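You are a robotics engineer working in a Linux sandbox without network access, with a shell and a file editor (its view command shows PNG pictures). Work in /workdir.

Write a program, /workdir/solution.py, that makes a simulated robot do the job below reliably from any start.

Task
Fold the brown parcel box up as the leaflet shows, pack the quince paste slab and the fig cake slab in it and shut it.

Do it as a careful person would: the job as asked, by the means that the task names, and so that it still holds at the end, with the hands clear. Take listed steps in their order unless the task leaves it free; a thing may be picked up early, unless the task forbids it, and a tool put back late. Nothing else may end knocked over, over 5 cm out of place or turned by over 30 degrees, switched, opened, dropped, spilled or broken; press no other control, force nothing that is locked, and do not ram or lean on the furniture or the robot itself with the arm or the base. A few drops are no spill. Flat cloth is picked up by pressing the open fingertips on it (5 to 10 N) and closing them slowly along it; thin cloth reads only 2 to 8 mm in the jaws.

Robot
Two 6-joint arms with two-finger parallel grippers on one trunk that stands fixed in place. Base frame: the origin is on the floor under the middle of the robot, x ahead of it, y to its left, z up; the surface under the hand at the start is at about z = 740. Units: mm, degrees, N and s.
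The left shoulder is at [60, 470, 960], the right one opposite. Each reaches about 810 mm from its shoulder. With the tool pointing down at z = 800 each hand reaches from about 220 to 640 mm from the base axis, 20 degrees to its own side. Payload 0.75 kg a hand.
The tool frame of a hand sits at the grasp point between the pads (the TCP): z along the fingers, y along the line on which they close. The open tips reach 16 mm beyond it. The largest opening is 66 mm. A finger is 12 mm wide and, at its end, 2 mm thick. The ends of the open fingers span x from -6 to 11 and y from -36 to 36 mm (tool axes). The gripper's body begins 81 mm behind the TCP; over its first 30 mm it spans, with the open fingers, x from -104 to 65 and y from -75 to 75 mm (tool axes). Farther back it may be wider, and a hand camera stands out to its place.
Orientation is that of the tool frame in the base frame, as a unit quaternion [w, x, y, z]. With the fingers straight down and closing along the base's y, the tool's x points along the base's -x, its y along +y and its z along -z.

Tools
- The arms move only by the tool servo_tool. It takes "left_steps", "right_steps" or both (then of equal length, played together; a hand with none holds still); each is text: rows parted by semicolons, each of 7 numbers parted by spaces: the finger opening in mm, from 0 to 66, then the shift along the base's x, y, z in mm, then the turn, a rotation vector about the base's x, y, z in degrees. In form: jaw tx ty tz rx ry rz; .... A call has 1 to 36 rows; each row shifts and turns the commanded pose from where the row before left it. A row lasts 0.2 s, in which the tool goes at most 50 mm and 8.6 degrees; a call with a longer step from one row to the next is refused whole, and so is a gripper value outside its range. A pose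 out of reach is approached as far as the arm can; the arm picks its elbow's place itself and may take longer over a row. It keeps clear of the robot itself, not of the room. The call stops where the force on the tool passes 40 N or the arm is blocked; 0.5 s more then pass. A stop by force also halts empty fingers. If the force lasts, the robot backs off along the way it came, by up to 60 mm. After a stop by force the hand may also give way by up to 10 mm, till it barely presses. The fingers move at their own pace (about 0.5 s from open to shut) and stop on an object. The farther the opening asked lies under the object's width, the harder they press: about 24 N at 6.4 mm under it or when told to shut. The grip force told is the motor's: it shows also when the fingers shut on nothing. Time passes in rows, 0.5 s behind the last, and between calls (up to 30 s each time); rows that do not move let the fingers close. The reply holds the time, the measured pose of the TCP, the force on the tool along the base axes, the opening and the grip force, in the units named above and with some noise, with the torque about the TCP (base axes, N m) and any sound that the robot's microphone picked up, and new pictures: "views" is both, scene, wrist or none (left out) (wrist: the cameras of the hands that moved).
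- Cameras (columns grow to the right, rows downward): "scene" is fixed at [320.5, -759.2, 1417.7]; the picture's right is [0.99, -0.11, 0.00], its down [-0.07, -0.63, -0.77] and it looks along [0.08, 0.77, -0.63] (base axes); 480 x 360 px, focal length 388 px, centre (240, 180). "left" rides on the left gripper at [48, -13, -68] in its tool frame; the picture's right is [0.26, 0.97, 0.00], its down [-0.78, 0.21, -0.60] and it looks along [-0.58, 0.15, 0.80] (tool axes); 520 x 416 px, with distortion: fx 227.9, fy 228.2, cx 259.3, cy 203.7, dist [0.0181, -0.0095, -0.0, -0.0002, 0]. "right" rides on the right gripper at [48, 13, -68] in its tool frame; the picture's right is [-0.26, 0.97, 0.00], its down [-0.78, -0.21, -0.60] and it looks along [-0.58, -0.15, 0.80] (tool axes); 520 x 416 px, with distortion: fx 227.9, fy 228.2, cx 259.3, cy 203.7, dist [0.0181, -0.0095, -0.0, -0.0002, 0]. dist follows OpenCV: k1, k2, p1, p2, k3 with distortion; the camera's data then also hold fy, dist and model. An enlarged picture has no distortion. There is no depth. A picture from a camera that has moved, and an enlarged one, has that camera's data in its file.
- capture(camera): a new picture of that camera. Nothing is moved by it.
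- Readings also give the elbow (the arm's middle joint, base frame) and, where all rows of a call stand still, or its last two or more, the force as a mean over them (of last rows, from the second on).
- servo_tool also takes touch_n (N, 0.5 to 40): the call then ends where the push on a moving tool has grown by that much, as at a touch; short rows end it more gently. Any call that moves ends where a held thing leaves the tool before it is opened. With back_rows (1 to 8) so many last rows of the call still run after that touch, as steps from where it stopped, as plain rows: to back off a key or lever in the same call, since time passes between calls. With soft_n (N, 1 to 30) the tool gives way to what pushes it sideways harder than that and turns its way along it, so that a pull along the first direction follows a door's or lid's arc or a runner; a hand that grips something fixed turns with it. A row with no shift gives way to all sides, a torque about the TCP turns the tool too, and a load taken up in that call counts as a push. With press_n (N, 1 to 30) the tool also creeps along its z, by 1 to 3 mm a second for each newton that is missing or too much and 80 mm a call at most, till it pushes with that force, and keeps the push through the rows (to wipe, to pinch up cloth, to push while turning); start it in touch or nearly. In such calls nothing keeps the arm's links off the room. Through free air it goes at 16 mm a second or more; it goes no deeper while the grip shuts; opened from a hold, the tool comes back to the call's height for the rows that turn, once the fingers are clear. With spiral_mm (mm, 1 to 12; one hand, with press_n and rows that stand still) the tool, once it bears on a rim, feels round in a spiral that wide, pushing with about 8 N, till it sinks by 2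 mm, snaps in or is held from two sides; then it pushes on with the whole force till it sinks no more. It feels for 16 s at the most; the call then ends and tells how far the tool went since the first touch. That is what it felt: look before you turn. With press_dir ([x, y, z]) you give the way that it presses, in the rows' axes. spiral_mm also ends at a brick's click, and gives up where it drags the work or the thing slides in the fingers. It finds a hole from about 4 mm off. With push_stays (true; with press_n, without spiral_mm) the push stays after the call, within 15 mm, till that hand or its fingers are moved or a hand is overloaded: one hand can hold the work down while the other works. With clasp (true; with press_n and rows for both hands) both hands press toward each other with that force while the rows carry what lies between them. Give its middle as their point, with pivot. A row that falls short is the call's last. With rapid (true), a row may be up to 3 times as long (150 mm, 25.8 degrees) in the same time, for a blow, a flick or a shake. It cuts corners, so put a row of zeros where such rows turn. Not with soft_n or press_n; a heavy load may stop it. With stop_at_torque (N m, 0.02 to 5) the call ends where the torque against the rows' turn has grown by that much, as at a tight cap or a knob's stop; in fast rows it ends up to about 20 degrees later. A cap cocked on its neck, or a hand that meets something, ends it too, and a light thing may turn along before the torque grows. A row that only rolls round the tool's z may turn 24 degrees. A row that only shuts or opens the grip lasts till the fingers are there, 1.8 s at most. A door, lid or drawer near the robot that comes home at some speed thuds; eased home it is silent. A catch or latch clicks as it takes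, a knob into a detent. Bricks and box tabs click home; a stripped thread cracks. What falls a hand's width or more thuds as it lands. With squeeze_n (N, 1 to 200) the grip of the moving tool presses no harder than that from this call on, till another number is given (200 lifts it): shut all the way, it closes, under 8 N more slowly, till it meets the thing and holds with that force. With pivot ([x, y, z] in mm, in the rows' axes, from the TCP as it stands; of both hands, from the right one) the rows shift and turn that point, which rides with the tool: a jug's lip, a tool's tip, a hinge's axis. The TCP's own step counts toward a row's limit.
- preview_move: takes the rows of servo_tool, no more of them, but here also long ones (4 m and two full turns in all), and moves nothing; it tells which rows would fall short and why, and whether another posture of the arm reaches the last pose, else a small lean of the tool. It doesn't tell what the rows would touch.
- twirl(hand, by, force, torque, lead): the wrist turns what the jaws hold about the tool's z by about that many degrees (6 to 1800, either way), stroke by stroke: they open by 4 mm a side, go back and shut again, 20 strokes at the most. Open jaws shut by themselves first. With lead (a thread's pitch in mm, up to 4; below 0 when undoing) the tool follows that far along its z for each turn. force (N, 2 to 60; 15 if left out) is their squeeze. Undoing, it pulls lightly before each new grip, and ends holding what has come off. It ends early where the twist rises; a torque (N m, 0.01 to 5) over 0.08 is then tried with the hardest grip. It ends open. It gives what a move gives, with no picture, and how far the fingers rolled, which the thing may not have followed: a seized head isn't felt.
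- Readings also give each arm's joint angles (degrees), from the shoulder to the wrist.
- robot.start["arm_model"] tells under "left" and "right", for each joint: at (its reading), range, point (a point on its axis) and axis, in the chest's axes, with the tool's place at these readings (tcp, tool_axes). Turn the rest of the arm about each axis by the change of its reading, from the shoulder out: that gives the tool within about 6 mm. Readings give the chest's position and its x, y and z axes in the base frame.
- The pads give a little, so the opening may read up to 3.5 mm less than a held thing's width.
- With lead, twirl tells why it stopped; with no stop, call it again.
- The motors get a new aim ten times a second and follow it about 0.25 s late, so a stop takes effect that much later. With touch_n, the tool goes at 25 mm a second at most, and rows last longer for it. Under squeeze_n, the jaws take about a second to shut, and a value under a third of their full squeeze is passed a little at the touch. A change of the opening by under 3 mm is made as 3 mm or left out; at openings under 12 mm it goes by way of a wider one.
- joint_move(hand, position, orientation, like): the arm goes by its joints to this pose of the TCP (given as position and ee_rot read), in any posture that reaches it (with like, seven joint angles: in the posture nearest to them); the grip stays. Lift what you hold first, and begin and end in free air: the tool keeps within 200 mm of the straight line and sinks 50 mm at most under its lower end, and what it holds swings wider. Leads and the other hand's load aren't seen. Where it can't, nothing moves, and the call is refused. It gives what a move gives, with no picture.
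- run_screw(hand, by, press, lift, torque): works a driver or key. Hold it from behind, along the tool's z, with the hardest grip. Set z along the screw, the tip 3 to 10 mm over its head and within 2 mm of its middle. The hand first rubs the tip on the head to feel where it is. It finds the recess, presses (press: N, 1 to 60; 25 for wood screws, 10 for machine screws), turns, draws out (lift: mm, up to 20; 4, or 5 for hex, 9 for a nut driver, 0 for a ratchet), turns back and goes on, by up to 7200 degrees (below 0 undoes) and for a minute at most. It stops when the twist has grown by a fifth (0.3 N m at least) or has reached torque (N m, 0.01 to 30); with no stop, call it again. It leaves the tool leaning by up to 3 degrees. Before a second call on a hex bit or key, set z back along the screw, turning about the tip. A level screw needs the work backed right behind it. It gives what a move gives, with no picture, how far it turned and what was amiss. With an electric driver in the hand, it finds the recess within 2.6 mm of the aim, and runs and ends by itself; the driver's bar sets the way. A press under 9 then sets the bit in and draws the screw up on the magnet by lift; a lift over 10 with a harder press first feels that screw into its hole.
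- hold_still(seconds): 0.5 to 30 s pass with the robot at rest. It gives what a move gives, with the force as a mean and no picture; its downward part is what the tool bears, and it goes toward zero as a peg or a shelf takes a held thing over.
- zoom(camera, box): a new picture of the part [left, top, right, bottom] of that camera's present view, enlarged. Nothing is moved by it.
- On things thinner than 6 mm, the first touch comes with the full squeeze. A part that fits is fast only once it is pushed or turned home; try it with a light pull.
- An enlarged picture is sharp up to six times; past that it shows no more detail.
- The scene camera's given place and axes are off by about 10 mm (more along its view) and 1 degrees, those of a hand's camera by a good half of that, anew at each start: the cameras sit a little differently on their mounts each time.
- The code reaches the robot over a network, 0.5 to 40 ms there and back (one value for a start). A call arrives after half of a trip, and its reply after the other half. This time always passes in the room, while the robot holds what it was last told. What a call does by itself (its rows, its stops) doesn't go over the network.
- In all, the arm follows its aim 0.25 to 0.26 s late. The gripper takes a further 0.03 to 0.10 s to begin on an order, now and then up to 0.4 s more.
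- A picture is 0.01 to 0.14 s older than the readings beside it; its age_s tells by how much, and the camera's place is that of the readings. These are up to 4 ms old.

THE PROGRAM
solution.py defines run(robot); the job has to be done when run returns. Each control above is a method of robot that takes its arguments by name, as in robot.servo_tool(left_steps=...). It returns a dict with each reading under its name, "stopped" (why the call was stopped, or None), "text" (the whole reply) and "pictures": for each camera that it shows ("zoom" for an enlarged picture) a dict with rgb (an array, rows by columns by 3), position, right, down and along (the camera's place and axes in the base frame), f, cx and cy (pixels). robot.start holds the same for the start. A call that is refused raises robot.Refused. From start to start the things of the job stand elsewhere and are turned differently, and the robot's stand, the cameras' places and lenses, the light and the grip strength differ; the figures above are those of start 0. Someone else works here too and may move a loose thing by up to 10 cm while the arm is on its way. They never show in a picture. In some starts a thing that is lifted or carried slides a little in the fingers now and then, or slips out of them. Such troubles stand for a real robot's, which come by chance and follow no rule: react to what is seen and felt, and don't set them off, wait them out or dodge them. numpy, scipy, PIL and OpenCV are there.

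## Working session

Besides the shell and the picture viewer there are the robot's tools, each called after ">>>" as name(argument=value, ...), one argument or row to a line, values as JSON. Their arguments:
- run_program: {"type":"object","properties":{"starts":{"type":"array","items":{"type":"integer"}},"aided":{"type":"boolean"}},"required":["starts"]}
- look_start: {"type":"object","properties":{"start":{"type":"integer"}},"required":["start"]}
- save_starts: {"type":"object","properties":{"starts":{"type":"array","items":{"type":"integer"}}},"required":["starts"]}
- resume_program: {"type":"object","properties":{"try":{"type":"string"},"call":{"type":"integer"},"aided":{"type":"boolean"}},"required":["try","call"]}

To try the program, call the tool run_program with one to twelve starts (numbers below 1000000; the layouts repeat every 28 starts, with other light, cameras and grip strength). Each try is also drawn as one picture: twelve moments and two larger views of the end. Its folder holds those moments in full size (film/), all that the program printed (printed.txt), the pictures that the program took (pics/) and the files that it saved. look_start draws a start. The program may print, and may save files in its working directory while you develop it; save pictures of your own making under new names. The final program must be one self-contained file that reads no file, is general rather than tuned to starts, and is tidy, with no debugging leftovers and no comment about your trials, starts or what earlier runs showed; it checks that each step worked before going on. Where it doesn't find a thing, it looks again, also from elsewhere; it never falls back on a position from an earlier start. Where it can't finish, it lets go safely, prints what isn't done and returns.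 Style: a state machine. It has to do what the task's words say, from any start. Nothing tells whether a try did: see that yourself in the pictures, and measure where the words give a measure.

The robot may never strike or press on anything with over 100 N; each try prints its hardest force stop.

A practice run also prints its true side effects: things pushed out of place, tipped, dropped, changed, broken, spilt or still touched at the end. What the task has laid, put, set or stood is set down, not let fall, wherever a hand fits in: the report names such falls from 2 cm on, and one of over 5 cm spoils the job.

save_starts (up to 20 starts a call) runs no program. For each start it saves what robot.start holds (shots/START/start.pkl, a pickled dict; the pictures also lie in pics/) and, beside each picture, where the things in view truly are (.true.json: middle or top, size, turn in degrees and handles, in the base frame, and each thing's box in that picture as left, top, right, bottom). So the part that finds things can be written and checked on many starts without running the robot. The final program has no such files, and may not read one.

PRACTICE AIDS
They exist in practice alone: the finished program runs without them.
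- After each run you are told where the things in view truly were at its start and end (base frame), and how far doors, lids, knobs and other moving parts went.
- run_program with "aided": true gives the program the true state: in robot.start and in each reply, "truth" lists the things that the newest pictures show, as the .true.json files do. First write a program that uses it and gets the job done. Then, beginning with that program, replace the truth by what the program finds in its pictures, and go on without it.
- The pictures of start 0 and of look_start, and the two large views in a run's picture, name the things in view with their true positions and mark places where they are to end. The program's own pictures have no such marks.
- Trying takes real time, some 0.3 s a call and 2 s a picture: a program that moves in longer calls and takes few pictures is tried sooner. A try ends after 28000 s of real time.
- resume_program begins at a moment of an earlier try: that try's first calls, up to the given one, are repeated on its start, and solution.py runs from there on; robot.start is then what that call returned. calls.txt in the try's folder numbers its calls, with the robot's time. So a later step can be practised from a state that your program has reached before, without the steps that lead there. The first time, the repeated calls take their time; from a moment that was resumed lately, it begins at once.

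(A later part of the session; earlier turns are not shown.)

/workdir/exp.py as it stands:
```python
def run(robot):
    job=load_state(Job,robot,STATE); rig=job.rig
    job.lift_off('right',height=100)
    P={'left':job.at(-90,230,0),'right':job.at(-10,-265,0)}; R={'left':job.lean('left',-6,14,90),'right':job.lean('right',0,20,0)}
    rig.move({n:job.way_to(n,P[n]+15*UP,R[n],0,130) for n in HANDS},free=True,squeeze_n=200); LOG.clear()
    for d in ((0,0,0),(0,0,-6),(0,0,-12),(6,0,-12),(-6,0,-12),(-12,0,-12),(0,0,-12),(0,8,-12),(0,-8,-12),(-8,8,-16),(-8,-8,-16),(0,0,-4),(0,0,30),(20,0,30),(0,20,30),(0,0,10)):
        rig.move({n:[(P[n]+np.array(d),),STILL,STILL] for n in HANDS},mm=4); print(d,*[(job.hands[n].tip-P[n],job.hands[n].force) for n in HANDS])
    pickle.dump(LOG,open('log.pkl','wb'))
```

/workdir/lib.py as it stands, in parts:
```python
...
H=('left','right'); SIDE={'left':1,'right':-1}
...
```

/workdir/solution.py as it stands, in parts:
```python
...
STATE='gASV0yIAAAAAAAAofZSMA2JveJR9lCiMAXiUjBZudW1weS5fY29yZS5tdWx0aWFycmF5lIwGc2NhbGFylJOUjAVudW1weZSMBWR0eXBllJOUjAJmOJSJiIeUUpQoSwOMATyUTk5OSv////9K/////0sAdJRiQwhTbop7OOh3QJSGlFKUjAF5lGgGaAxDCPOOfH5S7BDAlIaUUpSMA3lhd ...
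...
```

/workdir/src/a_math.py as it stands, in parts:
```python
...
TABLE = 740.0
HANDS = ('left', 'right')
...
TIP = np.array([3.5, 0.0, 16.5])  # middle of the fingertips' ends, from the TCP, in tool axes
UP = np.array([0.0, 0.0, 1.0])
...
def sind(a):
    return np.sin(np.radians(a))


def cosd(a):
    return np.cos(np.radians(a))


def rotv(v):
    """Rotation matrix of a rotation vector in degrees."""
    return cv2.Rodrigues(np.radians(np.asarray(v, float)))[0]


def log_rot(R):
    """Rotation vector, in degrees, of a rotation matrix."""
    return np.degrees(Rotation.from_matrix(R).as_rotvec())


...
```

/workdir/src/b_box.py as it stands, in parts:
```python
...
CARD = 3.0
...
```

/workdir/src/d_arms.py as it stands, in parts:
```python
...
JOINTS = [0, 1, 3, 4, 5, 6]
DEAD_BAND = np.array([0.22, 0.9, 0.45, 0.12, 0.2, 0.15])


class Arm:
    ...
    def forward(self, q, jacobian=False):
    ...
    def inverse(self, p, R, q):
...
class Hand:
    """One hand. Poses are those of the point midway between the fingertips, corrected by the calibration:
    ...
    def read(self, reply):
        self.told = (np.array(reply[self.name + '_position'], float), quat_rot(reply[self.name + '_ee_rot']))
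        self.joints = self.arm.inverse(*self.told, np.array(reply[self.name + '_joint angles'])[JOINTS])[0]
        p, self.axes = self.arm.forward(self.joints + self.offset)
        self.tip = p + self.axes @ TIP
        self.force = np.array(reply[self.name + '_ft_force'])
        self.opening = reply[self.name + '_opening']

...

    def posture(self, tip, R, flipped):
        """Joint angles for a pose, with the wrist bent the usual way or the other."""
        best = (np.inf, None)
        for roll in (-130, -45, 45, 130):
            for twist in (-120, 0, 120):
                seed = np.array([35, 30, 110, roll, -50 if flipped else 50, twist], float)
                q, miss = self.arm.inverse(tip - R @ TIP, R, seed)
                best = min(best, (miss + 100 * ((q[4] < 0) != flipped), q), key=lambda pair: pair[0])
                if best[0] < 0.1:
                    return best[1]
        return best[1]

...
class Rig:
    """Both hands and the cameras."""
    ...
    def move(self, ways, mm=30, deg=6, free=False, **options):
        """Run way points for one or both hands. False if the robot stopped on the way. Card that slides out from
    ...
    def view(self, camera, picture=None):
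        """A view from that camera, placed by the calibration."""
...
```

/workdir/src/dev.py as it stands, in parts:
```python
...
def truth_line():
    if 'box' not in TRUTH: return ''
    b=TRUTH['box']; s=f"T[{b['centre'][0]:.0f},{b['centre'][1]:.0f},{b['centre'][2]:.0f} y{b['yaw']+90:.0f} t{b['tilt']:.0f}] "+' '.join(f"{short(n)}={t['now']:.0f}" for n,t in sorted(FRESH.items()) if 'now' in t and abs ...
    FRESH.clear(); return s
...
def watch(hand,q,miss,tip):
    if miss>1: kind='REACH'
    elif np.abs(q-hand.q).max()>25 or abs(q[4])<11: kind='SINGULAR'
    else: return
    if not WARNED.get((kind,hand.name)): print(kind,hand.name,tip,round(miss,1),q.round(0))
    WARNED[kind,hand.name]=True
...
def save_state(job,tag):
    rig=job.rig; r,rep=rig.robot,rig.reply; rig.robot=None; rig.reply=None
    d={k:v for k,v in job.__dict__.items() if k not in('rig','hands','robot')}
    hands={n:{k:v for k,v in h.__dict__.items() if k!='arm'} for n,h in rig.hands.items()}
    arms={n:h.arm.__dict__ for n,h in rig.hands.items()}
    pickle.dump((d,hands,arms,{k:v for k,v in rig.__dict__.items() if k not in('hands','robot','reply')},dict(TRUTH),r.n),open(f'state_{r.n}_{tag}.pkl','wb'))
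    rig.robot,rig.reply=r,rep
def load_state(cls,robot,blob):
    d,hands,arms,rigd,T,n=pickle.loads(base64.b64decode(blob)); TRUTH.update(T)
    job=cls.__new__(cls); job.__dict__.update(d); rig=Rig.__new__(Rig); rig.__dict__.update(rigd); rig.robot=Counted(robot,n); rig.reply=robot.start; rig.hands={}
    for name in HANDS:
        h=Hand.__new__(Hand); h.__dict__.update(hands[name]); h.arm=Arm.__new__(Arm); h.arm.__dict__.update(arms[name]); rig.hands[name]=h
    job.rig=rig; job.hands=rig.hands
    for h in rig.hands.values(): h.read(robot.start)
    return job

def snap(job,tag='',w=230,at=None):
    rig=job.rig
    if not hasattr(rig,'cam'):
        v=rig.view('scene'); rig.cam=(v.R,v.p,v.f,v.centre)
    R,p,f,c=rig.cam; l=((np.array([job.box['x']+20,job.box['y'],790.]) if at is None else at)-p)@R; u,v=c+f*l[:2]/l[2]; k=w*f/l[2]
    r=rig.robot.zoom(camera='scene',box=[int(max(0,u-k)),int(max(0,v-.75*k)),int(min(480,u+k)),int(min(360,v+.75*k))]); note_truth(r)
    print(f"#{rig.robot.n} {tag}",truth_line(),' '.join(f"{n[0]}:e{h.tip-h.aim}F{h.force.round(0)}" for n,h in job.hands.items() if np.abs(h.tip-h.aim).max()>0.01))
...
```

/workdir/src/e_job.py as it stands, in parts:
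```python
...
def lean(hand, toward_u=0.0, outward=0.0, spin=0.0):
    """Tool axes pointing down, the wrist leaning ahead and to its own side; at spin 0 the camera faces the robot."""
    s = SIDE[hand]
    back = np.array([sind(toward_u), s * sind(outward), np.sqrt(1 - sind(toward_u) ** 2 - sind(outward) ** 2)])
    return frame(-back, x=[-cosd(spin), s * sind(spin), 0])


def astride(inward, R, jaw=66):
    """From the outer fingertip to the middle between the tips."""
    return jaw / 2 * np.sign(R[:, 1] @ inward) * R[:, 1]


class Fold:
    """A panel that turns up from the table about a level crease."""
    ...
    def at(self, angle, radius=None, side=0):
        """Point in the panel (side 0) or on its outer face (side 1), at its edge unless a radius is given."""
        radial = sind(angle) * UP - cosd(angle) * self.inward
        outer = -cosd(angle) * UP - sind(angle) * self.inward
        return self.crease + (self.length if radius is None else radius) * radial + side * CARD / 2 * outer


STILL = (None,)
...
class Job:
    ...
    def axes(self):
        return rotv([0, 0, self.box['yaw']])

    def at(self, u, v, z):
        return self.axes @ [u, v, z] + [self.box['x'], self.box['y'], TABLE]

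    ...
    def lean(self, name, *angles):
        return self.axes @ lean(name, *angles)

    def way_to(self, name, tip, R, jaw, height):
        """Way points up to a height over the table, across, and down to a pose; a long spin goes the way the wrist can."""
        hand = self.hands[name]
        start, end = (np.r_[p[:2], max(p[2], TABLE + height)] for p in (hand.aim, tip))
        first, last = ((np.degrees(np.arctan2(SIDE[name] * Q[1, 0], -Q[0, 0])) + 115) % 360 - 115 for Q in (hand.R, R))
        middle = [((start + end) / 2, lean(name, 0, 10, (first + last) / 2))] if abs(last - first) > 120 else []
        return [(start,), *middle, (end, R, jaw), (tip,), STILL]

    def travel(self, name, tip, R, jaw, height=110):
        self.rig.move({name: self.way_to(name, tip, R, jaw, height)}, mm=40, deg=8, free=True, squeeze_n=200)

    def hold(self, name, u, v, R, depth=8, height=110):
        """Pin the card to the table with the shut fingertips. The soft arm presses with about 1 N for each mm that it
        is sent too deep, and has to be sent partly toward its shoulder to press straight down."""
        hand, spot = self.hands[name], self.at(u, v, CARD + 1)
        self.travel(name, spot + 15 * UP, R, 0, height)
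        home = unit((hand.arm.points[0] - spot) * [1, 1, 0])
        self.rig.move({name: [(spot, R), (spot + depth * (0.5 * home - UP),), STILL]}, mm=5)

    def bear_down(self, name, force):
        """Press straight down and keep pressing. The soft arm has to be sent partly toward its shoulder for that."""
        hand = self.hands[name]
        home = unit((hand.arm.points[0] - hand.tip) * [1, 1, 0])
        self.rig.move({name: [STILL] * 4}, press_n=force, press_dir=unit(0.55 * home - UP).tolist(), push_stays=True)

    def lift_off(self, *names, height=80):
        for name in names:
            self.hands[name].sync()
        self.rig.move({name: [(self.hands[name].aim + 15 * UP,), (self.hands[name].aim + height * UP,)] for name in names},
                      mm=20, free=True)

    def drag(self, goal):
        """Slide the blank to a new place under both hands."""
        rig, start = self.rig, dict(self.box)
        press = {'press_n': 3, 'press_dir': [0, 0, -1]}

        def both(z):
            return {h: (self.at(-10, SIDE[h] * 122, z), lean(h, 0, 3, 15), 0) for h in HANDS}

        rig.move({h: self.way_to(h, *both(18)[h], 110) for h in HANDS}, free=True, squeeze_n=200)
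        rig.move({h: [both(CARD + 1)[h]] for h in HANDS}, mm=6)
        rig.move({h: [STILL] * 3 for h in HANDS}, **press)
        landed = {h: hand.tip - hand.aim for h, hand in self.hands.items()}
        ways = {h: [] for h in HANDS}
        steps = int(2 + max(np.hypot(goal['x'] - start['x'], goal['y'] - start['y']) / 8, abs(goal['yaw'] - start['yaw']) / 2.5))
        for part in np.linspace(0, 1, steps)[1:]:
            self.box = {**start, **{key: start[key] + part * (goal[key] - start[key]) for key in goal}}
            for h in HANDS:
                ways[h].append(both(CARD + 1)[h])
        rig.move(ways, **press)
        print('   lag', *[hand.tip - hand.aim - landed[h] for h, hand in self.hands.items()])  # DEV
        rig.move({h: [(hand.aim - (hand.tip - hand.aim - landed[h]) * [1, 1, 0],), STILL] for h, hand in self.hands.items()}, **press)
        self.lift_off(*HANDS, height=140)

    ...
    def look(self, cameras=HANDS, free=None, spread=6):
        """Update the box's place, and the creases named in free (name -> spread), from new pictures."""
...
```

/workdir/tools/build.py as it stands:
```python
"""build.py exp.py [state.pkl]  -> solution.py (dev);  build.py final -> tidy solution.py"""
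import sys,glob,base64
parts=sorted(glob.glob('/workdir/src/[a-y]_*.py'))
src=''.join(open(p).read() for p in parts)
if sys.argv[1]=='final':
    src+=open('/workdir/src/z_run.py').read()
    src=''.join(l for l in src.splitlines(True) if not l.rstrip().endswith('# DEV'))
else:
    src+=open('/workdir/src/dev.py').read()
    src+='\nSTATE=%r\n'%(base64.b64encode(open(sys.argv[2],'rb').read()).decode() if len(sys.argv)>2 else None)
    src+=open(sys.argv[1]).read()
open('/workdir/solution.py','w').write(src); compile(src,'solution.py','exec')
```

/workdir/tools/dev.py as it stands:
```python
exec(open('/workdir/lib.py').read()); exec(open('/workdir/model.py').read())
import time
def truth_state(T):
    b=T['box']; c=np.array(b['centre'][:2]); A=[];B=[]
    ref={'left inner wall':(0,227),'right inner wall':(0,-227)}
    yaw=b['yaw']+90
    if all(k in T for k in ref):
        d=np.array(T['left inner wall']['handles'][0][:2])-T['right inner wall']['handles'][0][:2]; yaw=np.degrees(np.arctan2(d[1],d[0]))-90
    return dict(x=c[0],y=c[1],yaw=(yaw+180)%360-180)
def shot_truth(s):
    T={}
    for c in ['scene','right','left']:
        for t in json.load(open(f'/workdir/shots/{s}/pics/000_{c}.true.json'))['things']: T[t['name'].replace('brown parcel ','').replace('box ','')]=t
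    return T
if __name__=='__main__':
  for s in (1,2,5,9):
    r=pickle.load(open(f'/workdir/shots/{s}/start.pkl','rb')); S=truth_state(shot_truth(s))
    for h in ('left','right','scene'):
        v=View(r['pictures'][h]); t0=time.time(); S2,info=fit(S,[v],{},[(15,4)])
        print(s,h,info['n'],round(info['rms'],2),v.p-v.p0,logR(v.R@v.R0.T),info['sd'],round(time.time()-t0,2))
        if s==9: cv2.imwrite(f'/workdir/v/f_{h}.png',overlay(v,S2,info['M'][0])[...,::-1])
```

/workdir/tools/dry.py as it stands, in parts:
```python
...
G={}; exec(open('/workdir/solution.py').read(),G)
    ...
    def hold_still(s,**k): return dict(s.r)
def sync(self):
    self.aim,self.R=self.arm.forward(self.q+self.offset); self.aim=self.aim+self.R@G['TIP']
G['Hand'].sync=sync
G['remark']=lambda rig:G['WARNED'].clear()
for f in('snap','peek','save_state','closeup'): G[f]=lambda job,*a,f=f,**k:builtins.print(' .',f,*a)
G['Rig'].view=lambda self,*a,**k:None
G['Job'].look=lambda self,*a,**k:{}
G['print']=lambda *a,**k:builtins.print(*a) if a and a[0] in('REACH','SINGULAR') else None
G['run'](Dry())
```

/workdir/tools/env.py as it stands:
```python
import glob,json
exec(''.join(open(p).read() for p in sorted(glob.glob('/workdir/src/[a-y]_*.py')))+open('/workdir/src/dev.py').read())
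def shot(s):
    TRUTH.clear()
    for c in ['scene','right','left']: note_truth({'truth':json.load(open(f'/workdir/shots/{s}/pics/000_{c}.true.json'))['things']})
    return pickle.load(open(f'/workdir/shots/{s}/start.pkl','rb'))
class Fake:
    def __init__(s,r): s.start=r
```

```bash
cd /workdir && sed -i "s/job.lean('left',-6,14,90)/job.lean('left',6,8,90)/; s/job.at(-90,230,0)/job.at(-100,225,0)/" exp.py && python3 tools/build.py exp.py runs/057_start0/state_131_scooped.pkl && python3 tools/dry.py | grep -v '^ \.'
```

```text
(no output)
```

>>> resume_program(
  try="057_start0",
  call=131,
)

```text
start 0: the program ran to its end; ended at 272 s after 27 calls; force stops 9, the hardest at 62 N; side effects: none; picture: runs/058_start0/film.png
truly, at the start (base frame, mm): brown parcel box middle [331.0, 38.0, 741.0], turned -89.0 degrees; quince paste slab middle [463.0, 295.0, 750.0], turned -106.0 degrees; brown parcel box inside top [335.0, 38.0, 743.0], turned -89.0 degrees; fig cake slab middle [377.0, -335.0, 750.0], turned -114.0 degrees; brown parcel box left back ear middle [416.0, 160.0, 741.0], turned to 0.0 degrees (shut 90.0, open 0.0); brown parcel box right wall top middle [334.0, -129.0, 741.0], turned to 0.0 degrees (shut 90.0, open 0.0); brown parcel box right inner wall middle [335.0, -164.0, 741.0], turned to 0.0 degrees (shut 90.0, open 0.0); brown parcel box left wall top middle [327.0, 205.0, 741.0], turned to 0.0 degrees (shut 90.0, open 0.0); brown parcel box left inner wall middle [326.0, 240.0, 741.0], turned to 0.0 degrees (shut 90.0, open 0.0); brown parcel box right outer wall middle [334.0, -93.0, 741.0], turned to -0.0 degrees (shut 90.0, open 0.0); brown parcel box left outer wall middle [328.0, 169.0, 741.0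], turned to -0.0 degrees (shut 90.0, open 0.0); brown parcel box right front ear middle [246.0, -84.0, 741.0], turned to -0.0 degrees (shut 90.0, open 0.0); brown parcel box left lid wing middle [505.0, 153.0, 741.0], turned to 0.0 degrees (shut 90.0, open 0.0); brown parcel box right back ear middle [421.0, -80.0, 741.0], turned to 0.0 degrees (shut 90.0, open 0.0); brown parcel box left front ear middle [241.0, 156.0, 741.0], turned to -0.0 degrees (shut 90.0, open 0.0); brown parcel box back wall middle [420.0, 40.0, 741.0], turned to -0.0 degrees (shut 90.0, open 0.0)
truly, at the end (base frame, mm): brown parcel box middle [387.0, -8.0, 742.0], turned -92.0 degrees; quince paste slab middle [463.0, 295.0, 750.0], turned -106.0 degrees; brown parcel box inside top [391.0, -8.0, 743.0], turned -92.0 degrees; fig cake slab middle [375.0, -344.0, 750.0], turned -113.0 degrees; brown parcel box right inner wall middle [380.0, -210.0, 742.0], turned to 0.0 degrees (shut 90.0, open 0.0); brown parcel box right wall top middle [381.0, -175.0, 742.0], turned to 0.0 degrees (shut 90.0, open 0.0); brown parcel box left front ear middle [304.0, 115.0, 742.0], turned to 0.2 degrees (shut 90.0, open 0.0); brown parcel box left inner wall middle [393.0, 161.0, 775.0], turned to 80.9 degrees (shut 90.0, open 0.0); brown parcel box left wall top middle [393.0, 158.0, 742.0], turned to 9.5 degrees (shut 90.0, open 0.0); brown parcel box right outer wall middle [382.0, -139.0, 742.0], turned to 0.0 degrees (shut 90.0, open 0.0); brown parcel box left outer wall middle [392.0, 123.0, 742.0], turned to 0.0 degrees (shut 90.0, open 0.0); brown parcel box right front ear middle [295.0, -125.0, 742.0], turned to 0.0 degrees (shut 90.0, open 0.0); brown parcel box right back ear middle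 [458.0, -108.0, 777.0], turned to 84.0 degrees (shut 90.0, open 0.0); brown parcel box front wall middle [298.0, -5.0, 742.0], turned to 0.0 degrees (shut 90.0, open 0.0); brown parcel box right lid wing middle [548.0, -125.0, 793.0], turned to 0.0 degrees (shut 90.0, open 0.0); brown parcel box left back ear middle [464.0, 86.0, 777.0], turned to 85.3 degrees (shut 90.0, open 0.0)
truly, parts that move: brown parcel box left back ear turns from 90 (shut) to 0 (open) degrees: 0 at the start, 0 to 85.3 on the way, 85.3 at the end; brown parcel box right wall top turns from 90 (shut) to 0 (open) degrees: 0 at the start, 0 to 0 on the way, 0 at the end; brown parcel box right inner wall turns from 90 (shut) to 0 (open) degrees: 0 at the start, 0 to 0 on the way, 0 at the end; brown parcel box left wall top turns from 90 (shut) to 0 (open) degrees: 0 at the start, 0 to 9.5 on the way, 9.5 at the end; brown parcel box left inner wall turns from 90 (shut) to 0 (open) degrees: 0 at the start, 0 to 80.9 on the way, 80.9 at the end; brown parcel box right outer wall turns from 90 (shut) to 0 (open) degrees: -0 at the start, -0 to 0.1 on the way, 0 at the end; brown parcel box left outer wall turns from 90 (shut) to 0 (open) degrees: -0 at the start, -0 to -0 on the way, 0 at the end; brown parcel box right front ear turns from 90 (shut) to 0 (open) degrees: -0 at the start, -0 to -0 on the way, 0 at the end
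 at 47 N (the readings []
(0, 0, -12) (array([ 0.4, -3.4,  0.9]), array([ 1.3, -1.3,  0.3])) (array([ 1. ,  3.2, -0.1]), array([-0.8, -1.5,  7.3]))
NOTE stopped in row 5 (left hand): the force on the tool passed its limit at 43 N (the readings []
(6, 0, -12) (array([ 1.3, -3.2,  0.8]), array([-1.2,  0.9,  7.5])) (array([ 1.2,  3.2, -0.1]), array([-2.1, -3.2, 10.5]))
NOTE stopped in row 5 (left hand): the force on the tool passed its limit at 53 N (the readings []
(-6, 0, -12) (array([ 1. , -3.1,  1. ]), array([-1.2, -0.1,  5.4])) (array([1.1, 3.2, 0. ]), array([-1.5, -1.4,  8.2]))
NOTE stopped in row 6 (left hand): the force on the tool passed its limit at 47 N (the readings []
(-12, 0, -12) (array([ 0.5, -2.9,  1.1]), array([-0.8, -0.5,  1. ])) (array([1.2, 3. , 0.3]), array([-2.9, -1.6,  7.6]))
NOTE stopped in row 5 (left hand): the force on the tool passed its limit at 56 N (the readings []
(0, 0, -12) (array([ 1. , -2.9,  1. ]), array([-2.4, -0.6,  5.6])) (array([1.3, 3.1, 0.3]), array([-1.8, -4. ,  9.1]))
NOTE stopped in row 5 (right hand): the force on the tool passed its limit at 45 N (the reading []
(0, 8, -12) (array([ 0.7, -2.9,  1.3]), array([-2.3,  0.3,  5.6])) (array([2.5, 5.7, 1.9]), array([-0.4, -0.2,  0.6]))
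NOTE stopped in row 4 (left hand): the force on the tool passed its limit at 51 N (the readings []
(0, -8, -12) (array([ 0.7, -2.8,  1.1]), array([-0.5,  2.2,  6.9])) (array([2.5, 3.5, 0.2]), array([-1.6,  0.1,  6.1]))
NOTE stopped in row 5 (right hand): the force on the tool passed its limit at 54 N (the reading []
(-8, 8, -16) (array([ 0.6, -2.7,  1.3]), array([-1.4, -0.7,  1.7])) (array([2.5, 3.8, 0.5]), array([-2.5, -3.2,  9.5]))
NOTE stopped in row 4 (left hand): the force on the tool passed its limit at 62 N (the readings []
(-8, -8, -16) (array([ 0.6, -2.7,  1.5]), array([-1.6, -0.9,  2. ])) (array([2.3, 3.3, 0.7]), array([-1.3,  0.6,  3.3]))
(0, 0, -4) (array([ 1.6, -2.7,  1.4]), array([-3.3, -0.6, 25. ])) (array([2.7, 3.1, 0.5]), array([ 3.3,  2. , 14.8]))
(0, 0, 30) (array([ 0.6,  2.2, 26.8]), array([-1. ,  0.6, -4.7])) (array([-2.3, -2.1, 26.5]), array([ 4.2,  2.3, -4.7]))
(20, 0, 30) (array([20. ,  0.5, 26.6]), array([-4.9,  3.1,  1.1])) (array([19.8, -0.7, 29. ]), array([-5.5, -1. ,  2.3]))
(0, 20, 30) (array([ 0.7, 20.6, 28.6]), array([ 4.2, -4. , -2.5])) (array([-1.4, 17. , 26. ]), array([ 6. ,  1.8, -4.4]))
(0, 0, 10) (array([0.3, 1.7, 8.9]), array([-2.5,  3.6,  3.6])) (array([-1.2, -1.4,  8.1]), array([1.5, 1.1, 2.8]))
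```

```bash
cd /workdir && head -5 runs/058_start0/printed.txt | cut -c1-200; cat > /tmp/k.py <<'EOF'
exec(open('/workdir/tools/check.py').read())
np.set_printoptions(precision=2)
job=Job(Fake(shot(0))); job.box=dict(x=360,y=3,yaw=0)
K=np.radians([43,265,227,10.4,37,10.4])  # Nm/deg
def C(n,tip,R,K=K):
    h=job.hands[n]; q=h.posture(tip,R,False); p,Q,J=h.arm.forward(q,True)
    Jv=J[:3]+np.cross(np.radians(J[3:].T),Q@TIP).T   # mm/deg at tip
    return Jv@np.diag(1/K)@np.degrees(Jv).T/1000,q
for name,n,tip,R,d,obs in (('054','right',job.at(-30,-89,69),job.lean('right',-5,0,-90),(0,0,1),(-.68,-.7,1.35)),
   ('049','right',job.at(-18,-95,18),job.lean('right',0,0,180),(0,0,1),(-.4,-.6,1.3)),
   ('057in','left',np.array([290,20,741.]),job.lean('left',-6,14,90),(-14,0,0),(-7.6,1.9,10.9)),
   ('057hold','right',np.array([355,-15,744.]),job.lean('right',18,20,-90),(3.3+1.8,5-.6,12),(1.8,-1.1,20)),
   ('058L','left',np.array([290,225,740.]),job.lean('left',6,8,90),(0,0,1),None),
   ('058R','right',np.array([375,-270,740.]),job.lean('right',0,20,0),(0,0,1),None)):
    c,q=C(n,tip,R); print(name,np.linalg.solve(c,d),obs,'eig',1/np.linalg.eigvalsh(c))
EOF
python3 /tmp/k.py
```

```text
(0, 0, 0) (array([ 0.7, -2.5,  0.7]), array([-3.7,  6.9, 11.6])) (array([1.1, 4.2, 3.8]), array([-7.1, -1.8, 13.3]))
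(0, 0, -6) (array([ 1. , -2.5,  0.6]), array([-7. , 14.3, 28.8])) (array([ 1.4,  3.1, -0.5]), array([-11.6,  -5.1,  20.3]))
NOTE stopped in row 3 (left hand): the force on the tool passed its limit at 47 N (the readings []
(0, 0, -12) (array([ 0.4, -3.4,  0.9]), array([ 1.3, -1.3,  0.3])) (array([ 1. ,  3.2, -0.1]), array([-0.8, -1.5,  7.3]))
NOTE stopped in row 5 (left hand): the force on the tool passed its limit at 43 N (the readings []
054 [-0.29 -0.38  1.2 ] (-0.68, -0.7, 1.35) eig [1.49 0.41 0.12]
049 [-0.28 -0.38  1.26] (-0.4, -0.6, 1.3) eig [1.51 0.39 0.13]
057in [-4.29  4.64  5.42] (-7.6, 1.9, 10.9) eig [2.13 0.33 0.14]
057hold [ 0.11 -1.6   7.14] (1.8, -1.1, 20) eig [1.27 0.29 0.11]
058L [-0.37  0.56  2.53] None eig [2.74 0.39 0.25]
058R [-0.62 -0.59  2.21] None eig [2.61 0.39 0.23]
```

```bash
cd /workdir && cat > /tmp/k.py <<'EOF'
exec(open('/workdir/tools/env.py').read())
np.set_printoptions(precision=2)
rig=Rig(Fake(shot(0)))
Lg=pickle.load(open('runs/058_start0/log.pkl','rb'))
for n in HANDS:
    for i in (0,1,11,12,13,14,15):
        q,qc,F,T,lag=Lg[i][n]; p,Q,J=rig.hands[n].arm.forward(q,True)
        tau=np.degrees(J[:3].T@F)/1000+J[3:].T@T
        print(n,i,'dq',q-qc,'tau',tau,'F',F,'T',T)
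EOF
python3 /tmp/k.py
```

```text
left 0 dq [-0.29 -0.79  0.08  0.7   0.48 -1.08] tau [-0.55 -2.05  1.81 -0.38  1.56  0.02] F [-3.7  6.9 11.6] T [ 0.31  0.17 -0.05]
left 1 dq [-0.39 -1.81  0.06  0.23  1.51 -0.67] tau [-1.36 -6.02  2.67 -0.63  3.08  0.07] F [-7.  14.3 28.8] T [ 0.55  0.32 -0.05]
left 11 dq [ 0.22 -1.72 -0.72 -0.61  0.87  0.75] tau [ 1.06 -7.49 -2.84  0.55  1.13 -0.01] F [-3.3 -0.6 25. ] T [ 0.2   0.26 -0.1 ]
left 12 dq [-0.06  1.5   0.16 -0.07 -0.26 -0.4 ] tau [-0.01  1.62  1.28 -0.1   0.05  0.08] F [-1.   0.6 -4.7] T [-0.01 -0.13  0.12]
left 13 dq [ 0.32 -0.23  0.19 -0.38 -0.29  0.67] tau [ 0.38  0.48  2.19 -0.12  0.9   0.04] F [-4.9  3.1  1.1] T [-0.07 -0.14  0.09]
left 14 dq [ 0.    1.34 -0.79 -0.36  0.55  0.27] tau [-0.   -0.09 -2.01  0.22 -0.78 -0.03] F [ 4.2 -4.  -2.5] T [ 0.03  0.13 -0.07]
left 15 dq [-0.55 -0.74  0.54  0.21  0.2  -0.32] tau [-0.15 -0.23  1.44 -0.18  0.72  0.01] F [-2.5  3.6  3.6] T [ 0.04  0.14 -0.03]
right 0 dq [ 0.55 -1.36  0.37  0.63  0.29 -0.15] tau [ 0.88 -3.24  1.05  0.11  1.79  0.05] F [-7.1 -1.8 13.3] T [-0.1   0.2   0.03]
right 1 dq [ 0.38 -1.7   0.47  0.39  0.47 -0.38] tau [ 0.67 -4.78  2.16 -0.03  2.63  0.05] F [-11.6  -5.1  20.3] T [-0.02  0.12 -0.01]
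right 11 dq [ 0.43 -1.46 -0.62  0.3   0.3   0.02] tau [ 0.1  -5.96 -4.07  0.82  0.53  0.02] F [ 3.3  2.  14.8] T [0.08 0.27 0.11]
right 12 dq [ 0.16  1.34 -0.37 -0.61 -0.16 -0.04] tau [-0.16  0.74 -1.26  0.18 -0.89  0.01] F [ 4.2  2.3 -4.7] T [-0.06 -0.13 -0.07]
right 13 dq [ 0.07 -0.77  0.57  0.52 -0.27 -1.46] tau [ 0.63 -0.04  1.75 -0.18  0.81  0.01] F [-5.5 -1.   2.3] T [-0.05 -0.17 -0.1 ]
right 14 dq [-0.45  1.37 -0.26 -0.28  0.02 -0.91] tau [-0.54  0.62 -1.71  0.09 -0.92 -0.09] F [ 6.   1.8 -4.4] T [0.03 0.13 0.16]
right 15 dq [ 0.05 -0.68 -0.17  0.48  0.04 -0.95] tau [ 0.12 -1.24 -1.17  0.26  0.12  0.01] F [1.5 1.1 2.8] T [0.07 0.15 0.06]
```

```bash
cd /workdir && python3 - <<'EOF'
s=open('src/d_arms.py').read()
s=s.replace("DEAD_BAND = np.array([0.22, 0.9, 0.45, 0.12, 0.2, 0.15])\n","DEAD_BAND = np.array([0.22, 0.9, 0.45, 0.12, 0.2, 0.15])  # degrees that friction keeps each joint behind its aim\nSTIFFNESS = np.array([750, 4400, 3800, 180, 650, 180.0])  # N mm for each degree off the aim\n")
a=s.index("    def sync(self):"); b=s.index("    def posture(self")
s=s[:a]+'''    def sync(self):
        """Take the place where the hand has come to rest as its aim."""
        self.q, self.aim, self.R = self.joints, self.tip, self.axes
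        self.push, self.lead = np.zeros(3), np.zeros(6)
        self.command = self.arm.forward(self.q + self.lag)

    def path(self, way, mm, deg):
        """Cut way points (tip, axes, jaw, push; None keeps the last) into steps of at most mm, deg and 3 N."""
        last, steps = (self.aim, self.R, self.jaw, self.push), []
        for point in way:
            p, R, _, force = last
            last = q, Q, jaw, push = [old if new is None else new for old, new in zip(last, (*point, None, None, None))]
            turn = log_rot(Q @ R.T)
            n = int(np.ceil(max(1, np.linalg.norm(q - p) / mm, np.linalg.norm(turn) / deg, np.linalg.norm(push - force) / 3)))
            steps += [(p + (q - p) * i / n, rotv(turn * i / n) @ R, jaw, force + (push - force) * i / n)
                      for i in range(1, n + 1)]
        return steps

    def rows(self, steps):
        """Servo rows for the steps. Each joint is led by as much as it gives under the push that the fingertips are
        to exert, and by its dead band in the way that it last turned."""
        rows = []
        for tip, R, jaw, push in steps:
            q, miss = self.arm.inverse(tip - R @ TIP, R, self.q + self.offset)
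            J = self.arm.forward(q, True)[2]
            lead = (np.degrees(J[:3].T @ push) + J[3:].T @ np.cross(R @ TIP, push)) / STIFFNESS
            q = q - self.offset
            watch(self, q, miss, tip)  # DEV
            self.lag = np.clip(self.lag + (q + lead - self.q - self.lead) * DEAD_BAND / 0.08, -DEAD_BAND, DEAD_BAND)
            p, Q = self.arm.forward(q + lead + self.lag)
            shift, turn = p - self.command[0], log_rot(Q @ self.command[1].T)
            part = 1 / max(1, np.linalg.norm(shift) / 49, np.linalg.norm(turn) / 8.5)
            rows.append(' '.join(f'{value:.3f}' for value in (jaw, *(part * shift), *(part * turn))))
            self.command = (self.command[0] + part * shift, rotv(part * turn) @ self.command[1])
            self.q, self.aim, self.R, self.jaw, self.push, self.lead = q, tip, R, jaw, push, lead
        return ';'.join(rows)

'''+s[b:]
open('src/d_arms.py','w').write(s)
s=open('src/dev.py').read()
s=s.replace("h=Hand.__new__(Hand); h.__dict__.update(hands[name]);","h=Hand.__new__(Hand); h.push,h.lead=np.zeros(3),np.zeros(6); h.__dict__.update(hands[name]);")
open('src/dev.py','w').write(s)
s=open('src/e_job.py').read()
old=s[s.index("    def hold(self, name"):s.index("    def bear_down")]
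new='''    def hold(self, name, u, v, R, force=12, height=110):
        """Pin the card to the table with the shut fingertips."""
        spot = self.at(u, v, CARD + 0.5)
        self.travel(name, spot + 14 * UP, R, 0, height)
        self.rig.move({name: [(spot, R), (None, None, None, -force * UP), STILL]}, mm=5)

'''
s=s.replace(old,new)
old=s[s.index("    def lift_off(self"):s.index("    def drag(self")]
new='''    def lift_off(self, *names, height=80):
        ways = {name: [(self.hands[name].tip, None, None, np.zeros(3))] +
                [(self.hands[name].tip + z * UP,) for z in (15, height)] for name in names}
        self.rig.move(ways, mm=20, free=True)

'''
s=s.replace(old,new)
open('src/e_job.py','w').write(s)
s=open('tools/dry.py').read()
s=s.replace("self.aim=self.aim+self.R@G['TIP']","self.aim=self.aim+self.R@G['TIP']; self.push=np.zeros(3); self.lead=np.zeros(6)")
open('tools/dry.py','w').write(s)
EOF
ls runs/057_start0/*.pkl
cat > exp.py <<'EOF'
def run(robot):
    job=load_state(Job,robot,STATE); rig=job.rig; L=job.hands['left']; H=job.hands['right']
    job.travel('left',job.at(-70,110,120),job.lean('left',0,10,90),66,130)
    job.hold('right',-25,-5,job.lean('right',18,20,-90),15,140); print('holder',H.tip-job.at(-25,-5,3),H.force)
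    job.look(['left']); save_state(job,'held')
    inward=job.axes@[1,0,0]; h0=H.tip; n='left'
    fold=Fold(job.at(-56.5,24,1.5),inward,64.9); R=job.lean('left',-10,12,90)
    def p(tag):
        rig.view(n); print(tag,job.axes.T@(L.tip-L.aim),L.force,'H',job.axes.T@(H.tip-h0),H.force,truth_line())
    shift=astride(inward,R,66)+(5*abs(R[2,0])-CARD/2+0.3)*UP
    start=fold.at(0)+shift-4*inward
    job.travel(n,start+15*UP,R,66,60)
    rig.move({n:[(start+4*UP,R),STILL]},mm=5,free=True); rig.move({n:[(start,R)]},mm=2); p('down')
    rig.move({n:[(start+5*inward,),STILL]},mm=2); p('touch')
    def both(a,P):
        T=min(a,8)/8*6; t=cosd(a)*UP+sind(a)*inward; r=cosd(a)*inward-sind(a)*UP; F=P*r+T*t
        return (fold.at(a)+shift,None,None,F),(None,None,None,-15*UP-0.7*(F@inward)*inward)
    for tag,seq in (('P4',[(0,4)]),('P8',[(0,8)]),('a4',[(1,8),(2,8),(3,8),(4,8)]),('a12',[(6,8),(9,8),(12,8)]),('a30',[(18,8),(24,7),(30,6)]),('a54',[(36,5),(42,4),(48,3),(54,2)]),('a78',[(60,1),(66,0),(72,0),(78,0)])):
        w=[both(*x) for x in seq]; rig.move({n:[x[0] for x in w],'right':[x[1] for x in w]}); p(tag)
    w=[both(a,0) for a in (66,54)]
    rig.move({n:[(fold.at(35)+shift,None,None,np.zeros(3)),(fold.at(35)+shift-10*inward+40*UP,),STILL],'right':[(None,None,None,-10*UP)]}); p('off')
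    snap(job,'scooped'); save_state(job,'scooped')
EOF
python3 tools/build.py exp.py runs/057_start0/state_*_dragged.pkl && python3 tools/dry.py | grep -v '^ \.'
```

```text
runs/057_start0/state_120_dragged.pkl
runs/057_start0/state_124_held.pkl
runs/057_start0/state_131_scooped.pkl
```

>>> resume_program(
  try="057_start0",
  call=120,
  aided=true,
)

```text
start 0: the program ran to its end; ended at 228 s after 27 calls; force stops 0; side effects: sweet box is still touched; picture: runs/059_start0/film.png
truly, at the start (base frame, mm): brown parcel box middle [331.0, 38.0, 741.0], turned -89.0 degrees; quince paste slab middle [463.0, 295.0, 750.0], turned -106.0 degrees; brown parcel box inside top [335.0, 38.0, 743.0], turned -89.0 degrees; fig cake slab middle [377.0, -335.0, 750.0], turned -114.0 degrees; brown parcel box left back ear middle [416.0, 160.0, 741.0], turned to 0.0 degrees (shut 90.0, open 0.0); brown parcel box right wall top middle [334.0, -129.0, 741.0], turned to 0.0 degrees (shut 90.0, open 0.0); brown parcel box right inner wall middle [335.0, -164.0, 741.0], turned to 0.0 degrees (shut 90.0, open 0.0); brown parcel box left wall top middle [327.0, 205.0, 741.0], turned to 0.0 degrees (shut 90.0, open 0.0); brown parcel box left inner wall middle [326.0, 240.0, 741.0], turned to 0.0 degrees (shut 90.0, open 0.0); brown parcel box right outer wall middle [334.0, -93.0, 741.0], turned to -0.0 degrees (shut 90.0, open 0.0); brown parcel box left outer wall middle [328.0, 169.0, 741.0], turned to -0.0 degrees (shut 90.0, open 0.0); brown parcel box right front ear middle [246.0, -84.0, 741.0], turned to -0.0 degrees (shut 90.0, open 0.0); brown parcel box left lid wing middle [505.0, 153.0, 741.0], turned to 0.0 degrees (shut 90.0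, open 0.0); brown parcel box right back ear middle [421.0, -80.0, 741.0], turned to 0.0 degrees (shut 90.0, open 0.0); brown parcel box left front ear middle [241.0, 156.0, 741.0], turned to -0.0 degrees (shut 90.0, open 0.0); brown parcel box back wall middle [420.0, 40.0, 741.0], turned to -0.0 degrees (shut 90.0, open 0.0)
truly, at the end (base frame, mm): brown parcel box middle [410.0, -15.0, 741.0], turned -103.0 degrees; quince paste slab middle [463.0, 295.0, 750.0], turned -106.0 degrees; brown parcel box inside top [414.0, -16.0, 743.0], turned -103.0 degrees; fig cake slab middle [377.0, -335.0, 750.0], turned -114.0 degrees; brown parcel box front wall middle [323.0, 5.0, 742.0], turned to 0.0 degrees (shut 90.0, open 0.0); brown parcel box right front ear middle [297.0, -112.0, 742.0], turned to 0.0 degrees (shut 90.0, open 0.0); brown parcel box right outer wall middle [380.0, -143.0, 742.0], turned to 0.0 degrees (shut 90.0, open 0.0); brown parcel box back wall middle [494.0, -35.0, 755.0], turned to 25.0 degrees (shut 90.0, open 0.0); brown parcel box right back ear middle [460.0, -127.0, 777.0], turned to 83.8 degrees (shut 90.0, open 0.0); brown parcel box left front ear middle [352.0, 122.0, 742.0], turned to 0.2 degrees (shut 90.0, open 0.0); brown parcel box left outer wall middle [440.0, 113.0, 742.0], turned to 0.1 degrees (shut 90.0, open 0.0); brown parcel box right wall top middle [372.0, -177.0, 742.0], turned to 0.1 degrees (shut 90.0, open 0.0); brown parcel box left back ear middle [504.0, 63.0, 777.0], turned to 85.2 degrees (shut 90.0, open 0.0); brown parcel box right inner wall middle [364.0, -212.0, 742.0], turned to 0.1 degrees (shut 90.0, open 0.0); brown parcel box left inner wall middle [448.0, 150.0, 775.0], turned to 80.9 degrees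 (shut 90.0, open 0.0); brown parcel box lid middle [571.0, -53.0, 792.0], turned to -0.5 degrees (shut 90.0, open 0.0)
truly, parts that move: brown parcel box left back ear turns from 90 (shut) to 0 (open) degrees: 0 at the start, 0 to 85.3 on the way, 85.2 at the end; brown parcel box right wall top turns from 90 (shut) to 0 (open) degrees: 0 at the start, 0 to 0.1 on the way, 0.1 at the end; brown parcel box right inner wall turns from 90 (shut) to 0 (open) degrees: 0 at the start, 0 to 0.1 on the way, 0.1 at the end; brown parcel box left wall top turns from 90 (shut) to 0 (open) degrees: 0 at the start, 0 to 9.5 on the way, 9.4 at the end; brown parcel box left inner wall turns from 90 (shut) to 0 (open) degrees: 0 at the start, 0 to 80.9 on the way, 80.9 at the end; brown parcel box right outer wall turns from 90 (shut) to 0 (open) degrees: -0 at the start, -0 to 0.1 on the way, 0 at the end; brown parcel box left outer wall turns from 90 (shut) to 0 (open) degrees: -0 at the start, -0 to 0.2 on the way, 0.1 at the end; brown parcel box right front ear turns from 90 (shut) to 0 (open) degrees: -0 at the start, -0 to -0 on the way, 0 at the end
holder [-0.2 -2.1  0.5] [-0.9 11.4 28.5]
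   look 142 x=383.2~1.2 y=-3.7~0.9 yaw=0.7~0.3 T[381,-3,741 y1 t0] back=26 lbe=85 li=81 lt=10 rbe=84
down [ 1.  -0.8  1.1] [ 1.8 -2.7  4.7] H [ 0.  -0.  -0.1] [-0.7 11.  27.5] T[381,-3,741 y1 t0] back=26 lbe=85 li=81 lt=10 rbe=84
touch [-1.9 -0.6  1. ] [-6.   7.3  4.1] H [ 0.1 -0.1 -0.1] [-0.2 10.4 26.7] T[381,-3,741 y1 t0] back=26 lbe=85 li=81 lt=10 rbe=84
P4 [5.2 0.5 1.7] [-13.9   1.1   0.7] H [ 1.7 -2.7  0.2] [ 7.8 -1.6 33.6] T[385,-6,741 y-1 t0] back=26 lbe=85 li=81 lt=10 rbe=84
P8 [20.5  6.7  2.5] [-19.5   1.8  -0.5] H [ 1.1 -5.9  0.6] [19.5  0.8 23.5] T[397,-13,741 y-8 t0] back=26 lbe=85 li=81 lt=9 rbe=84
a4 [32.2 15.4 -2.1] [-14.4   3.7  -3.7] H [-1.8 -7.   0.1] [15.7 -1.6 19.6] T[404,-18,741 y-13 t0] back=25 lbe=85 li=81 lt=9 rbe=84
a12 [61.3 20.7  8.9] [-0.4  0.3 -4.4] H [-6.5 -5.1  0. ] [12.9 -5.  27.3] T[400,-17,741 y-13 t0] back=25 lbe=85 li=81 lt=9 rbe=84
a30 [55.5 20.4  3.9] [-0.3  1.2 -4.2] H [-9.2 -4.1  0. ] [  1.8 -10.8  22.1] T[397,-16,741 y-12 t0] back=25 lbe=85 li=81 lt=9 rbe=84
a54 [41.4 16.7  2.4] [-0.5  0.6 -4.1] H [-9.  -3.8 -0.1] [-2.7 -8.7 24.2] T[397,-15,741 y-12 t0] back=25 lbe=85 li=81 lt=9 rbe=84
a78 [41.6 19.   4.8] [-4.9  6.8  1.9] H [-8.9 -3.8 -0.1] [ 0.1 -9.  24. ] T[397,-15,741 y-12 t0] back=25 lbe=85 li=81 lt=9 rbe=84
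off [ 1.2 -0.8 -3. ] [ 0.2  0.6 -4.4] H [ 5.6 -4.3  0.6] [-6.6 -5.4  7.8] T[410,-15,741 y-13 t0] back=25 lbe=85 li=81 lt=9 rbe=84
#147 scooped T[410,-15,741 y-13 t0] back=25 lbe=85 li=81 lt=9 rbe=84 l:e[ 1.2 -0.8 -3. ]F[ 0.  1. -4.] r:e[ 5.5 -6.3  0.6]F[-7. -5.  8.]
```

```bash
cd /workdir && cat > exp.py <<'EOF'
def run(robot):
    job=load_state(Job,robot,STATE); rig=job.rig
    job.lift_off('right',height=100); out=[]
    for P,R in (({'left':np.array([300,190,TABLE]),'right':np.array([275,-200,TABLE])},{'left':lean('left',5,10,90),'right':lean('right',10,5,0)}),
                ({'left':np.array([235,20,TABLE]),'right':np.array([480,-270,TABLE])},{'left':lean('left',5,10,90),'right':lean('right',0,20,0)})):
        rig.move({n:job.way_to(n,P[n]+10*UP,R[n],0,130) for n in HANDS},free=True,squeeze_n=200); LOG.clear()
        rig.move({n:[(P[n]+UP,),STILL] for n in HANDS},mm=3)
        seq=[(0,0,-1),(0,0,-2.5),(0,0,-4)]+[(x,0,-4) for x in (2,4,6,3,0,-3,-6,-9,-4,0)]+[(0,y,-4) for y in (2,4,6,3,0,-3,-6,0)]
        for d in seq:
            if not rig.move({n:[(P[n]+np.array(d),),STILL] for n in HANDS},mm=4): break
        out.append(list(LOG)); job.lift_off(*HANDS)
    pickle.dump(out,open('log.pkl','wb'))
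EOF
python3 tools/build.py exp.py runs/059_start0/state_147_scooped.pkl && python3 tools/dry.py | grep -v '^ \.'
```

```text
(no output)
```

```bash
cd /workdir && sed -i "s/np.array(\[235,20,TABLE\])/np.array([262,20,TABLE])/" exp.py && python3 tools/build.py exp.py runs/059_start0/state_147_scooped.pkl && python3 tools/dry.py | grep -v '^ \.'
```

```text
(no output)
```

>>> resume_program(
  try="059_start0",
  call=147,
)

```text
start 0: the program ran to its end; ended at 287 s after 49 calls; force stops 0; side effects: none; picture: runs/060_start0/film.png
truly, at the start (base frame, mm): brown parcel box middle [331.0, 38.0, 741.0], turned -89.0 degrees; quince paste slab middle [463.0, 295.0, 750.0], turned -106.0 degrees; brown parcel box inside top [335.0, 38.0, 743.0], turned -89.0 degrees; fig cake slab middle [377.0, -335.0, 750.0], turned -114.0 degrees; brown parcel box left back ear middle [416.0, 160.0, 741.0], turned to 0.0 degrees (shut 90.0, open 0.0); brown parcel box right wall top middle [334.0, -129.0, 741.0], turned to 0.0 degrees (shut 90.0, open 0.0); brown parcel box right inner wall middle [335.0, -164.0, 741.0], turned to 0.0 degrees (shut 90.0, open 0.0); brown parcel box left wall top middle [327.0, 205.0, 741.0], turned to 0.0 degrees (shut 90.0, open 0.0); brown parcel box left inner wall middle [326.0, 240.0, 741.0], turned to 0.0 degrees (shut 90.0, open 0.0); brown parcel box right outer wall middle [334.0, -93.0, 741.0], turned to -0.0 degrees (shut 90.0, open 0.0); brown parcel box left outer wall middle [328.0, 169.0, 741.0], turned to -0.0 degrees (shut 90.0, open 0.0); brown parcel box right front ear middle [246.0, -84.0, 741.0], turned to -0.0 degrees (shut 90.0, open 0.0); brown parcel box left lid wing middle [505.0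, 153.0, 741.0], turned to 0.0 degrees (shut 90.0, open 0.0); brown parcel box right back ear middle [421.0, -80.0, 741.0], turned to 0.0 degrees (shut 90.0, open 0.0); brown parcel box left front ear middle [241.0, 156.0, 741.0], turned to -0.0 degrees (shut 90.0, open 0.0); brown parcel box back wall middle [420.0, 40.0, 741.0], turned to -0.0 degrees (shut 90.0, open 0.0)
truly, at the end (base frame, mm): brown parcel box middle [411.0, -15.0, 741.0], turned -103.0 degrees; quince paste slab middle [463.0, 295.0, 750.0], turned -106.0 degrees; brown parcel box inside top [414.0, -16.0, 743.0], turned -103.0 degrees; fig cake slab middle [377.0, -335.0, 750.0], turned -114.0 degrees; brown parcel box front wall middle [324.0, 5.0, 742.0], turned to 0.0 degrees (shut 90.0, open 0.0); brown parcel box right lid wing middle [546.0, -161.0, 792.0], turned to 0.0 degrees (shut 90.0, open 0.0); brown parcel box right back ear middle [460.0, -127.0, 777.0], turned to 83.8 degrees (shut 90.0, open 0.0); brown parcel box right inner wall middle [364.0, -212.0, 742.0], turned to 0.1 degrees (shut 90.0, open 0.0); brown parcel box right front ear middle [298.0, -112.0, 742.0], turned to 0.0 degrees (shut 90.0, open 0.0); brown parcel box left front ear middle [353.0, 122.0, 742.0], turned to 0.2 degrees (shut 90.0, open 0.0); brown parcel box right wall top middle [372.0, -178.0, 742.0], turned to 0.1 degrees (shut 90.0, open 0.0); brown parcel box right outer wall middle [381.0, -143.0, 742.0], turned to 0.0 degrees (shut 90.0, open 0.0); brown parcel box left outer wall middle [441.0, 112.0, 742.0], turned to 0.1 degrees (shut 90.0, open 0.0); brown parcel box left inner wall middle [449.0, 150.0, 775.0], turned to 80.9 degrees (shut 90.0, open 0.0); brown parcel box lid middle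 [572.0, -53.0, 792.0], turned to -0.5 degrees (shut 90.0, open 0.0); brown parcel box left wall top middle [449.0, 147.0, 742.0], turned to 9.4 degrees (shut 90.0, open 0.0)
truly, parts that move: brown parcel box left back ear turns from 90 (shut) to 0 (open) degrees: 0 at the start, 0 to 85.3 on the way, 85.2 at the end; brown parcel box right wall top turns from 90 (shut) to 0 (open) degrees: 0 at the start, 0 to 0.1 on the way, 0.1 at the end; brown parcel box right inner wall turns from 90 (shut) to 0 (open) degrees: 0 at the start, 0 to 0.1 on the way, 0.1 at the end; brown parcel box left wall top turns from 90 (shut) to 0 (open) degrees: 0 at the start, 0 to 9.5 on the way, 9.4 at the end; brown parcel box left inner wall turns from 90 (shut) to 0 (open) degrees: 0 at the start, 0 to 80.9 on the way, 80.9 at the end; brown parcel box right outer wall turns from 90 (shut) to 0 (open) degrees: -0 at the start, -0 to 0.1 on the way, 0 at the end; brown parcel box left outer wall turns from 90 (shut) to 0 (open) degrees: -0 at the start, -0 to 0.2 on the way, 0.1 at the end; brown parcel box right front ear turns from 90 (shut) to 0 (open) degrees: -0 at the start, -0 to -0 on the way, 0 at the end
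```

```bash
cd /workdir && cat > /tmp/k.py <<'EOF'
exec(open('/workdir/tools/env.py').read())
import matplotlib
EOF
cat > /tmp/k.py <<'EOF'
exec(open('/workdir/tools/env.py').read())
np.set_printoptions(precision=2)
rig=Rig(Fake(shot(0)))
out=pickle.load(open('runs/060_start0/log.pkl','rb'))
im=np.full((4*190,6*200,3),255,np.uint8); r=0
for Lg in out:
  for n in HANDS:
    X=[];Y=[]
    for e in Lg:
        q,qc,F,T,lag=e[n]; p,Q,J=rig.hands[n].arm.forward(q,True)
        X.append(q-qc); Y.append(np.degrees(J[:3].T@F)/1000+J[3:].T@T)
    X=np.array(X);Y=np.array(Y); s=''
    for j in range(6):
        x=X[:,j]-X[:,j].mean(); y=Y[:,j]-Y[:,j].mean(); sc=(5,5,5,1,3,.3)[j]
        P=np.c_[j*200+100+x*45,r*190+95-y/sc*90].astype(np.int32); cv2.polylines(im,[P],False,(255,0,0),1,cv2.LINE_AA)
        for p in P: cv2.circle(im,tuple(map(int,p)),2,(0,0,200),-1)
        cv2.rectangle(im,(j*200,r*190),(j*200+200,r*190+190),(0,0,0)); cv2.putText(im,f'J{j+1} {n} +-{sc}Nm +-2.2deg',(j*200+3,r*190+12),0,.38,(0,0,0))
        a=np.polyfit(x,y,1); s+=f' {a[0]:.2f}(r{np.std(y-np.polyval(a,x)):.2f})'
    print(n,s); r+=1
cv2.imwrite('v/a.png',im)
EOF
python3 /tmp/k.py
```

```text
left  2.30(r0.35) 0.91(r0.85) 4.47(r0.80) 0.71(r0.36) 2.06(r1.54) 0.06(r0.06)
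right  2.17(r0.36) 0.34(r0.90) 4.84(r1.12) 1.03(r0.16) 2.41(r1.55) 0.11(r0.04)
left  2.34(r0.33) -0.02(r0.68) 4.55(r0.97) 0.75(r0.25) 1.72(r1.80) 0.05(r0.04)
right  1.87(r0.58) 0.14(r0.92) 4.65(r1.06) 0.43(r0.41) 4.20(r1.19) -0.02(r0.04)
```

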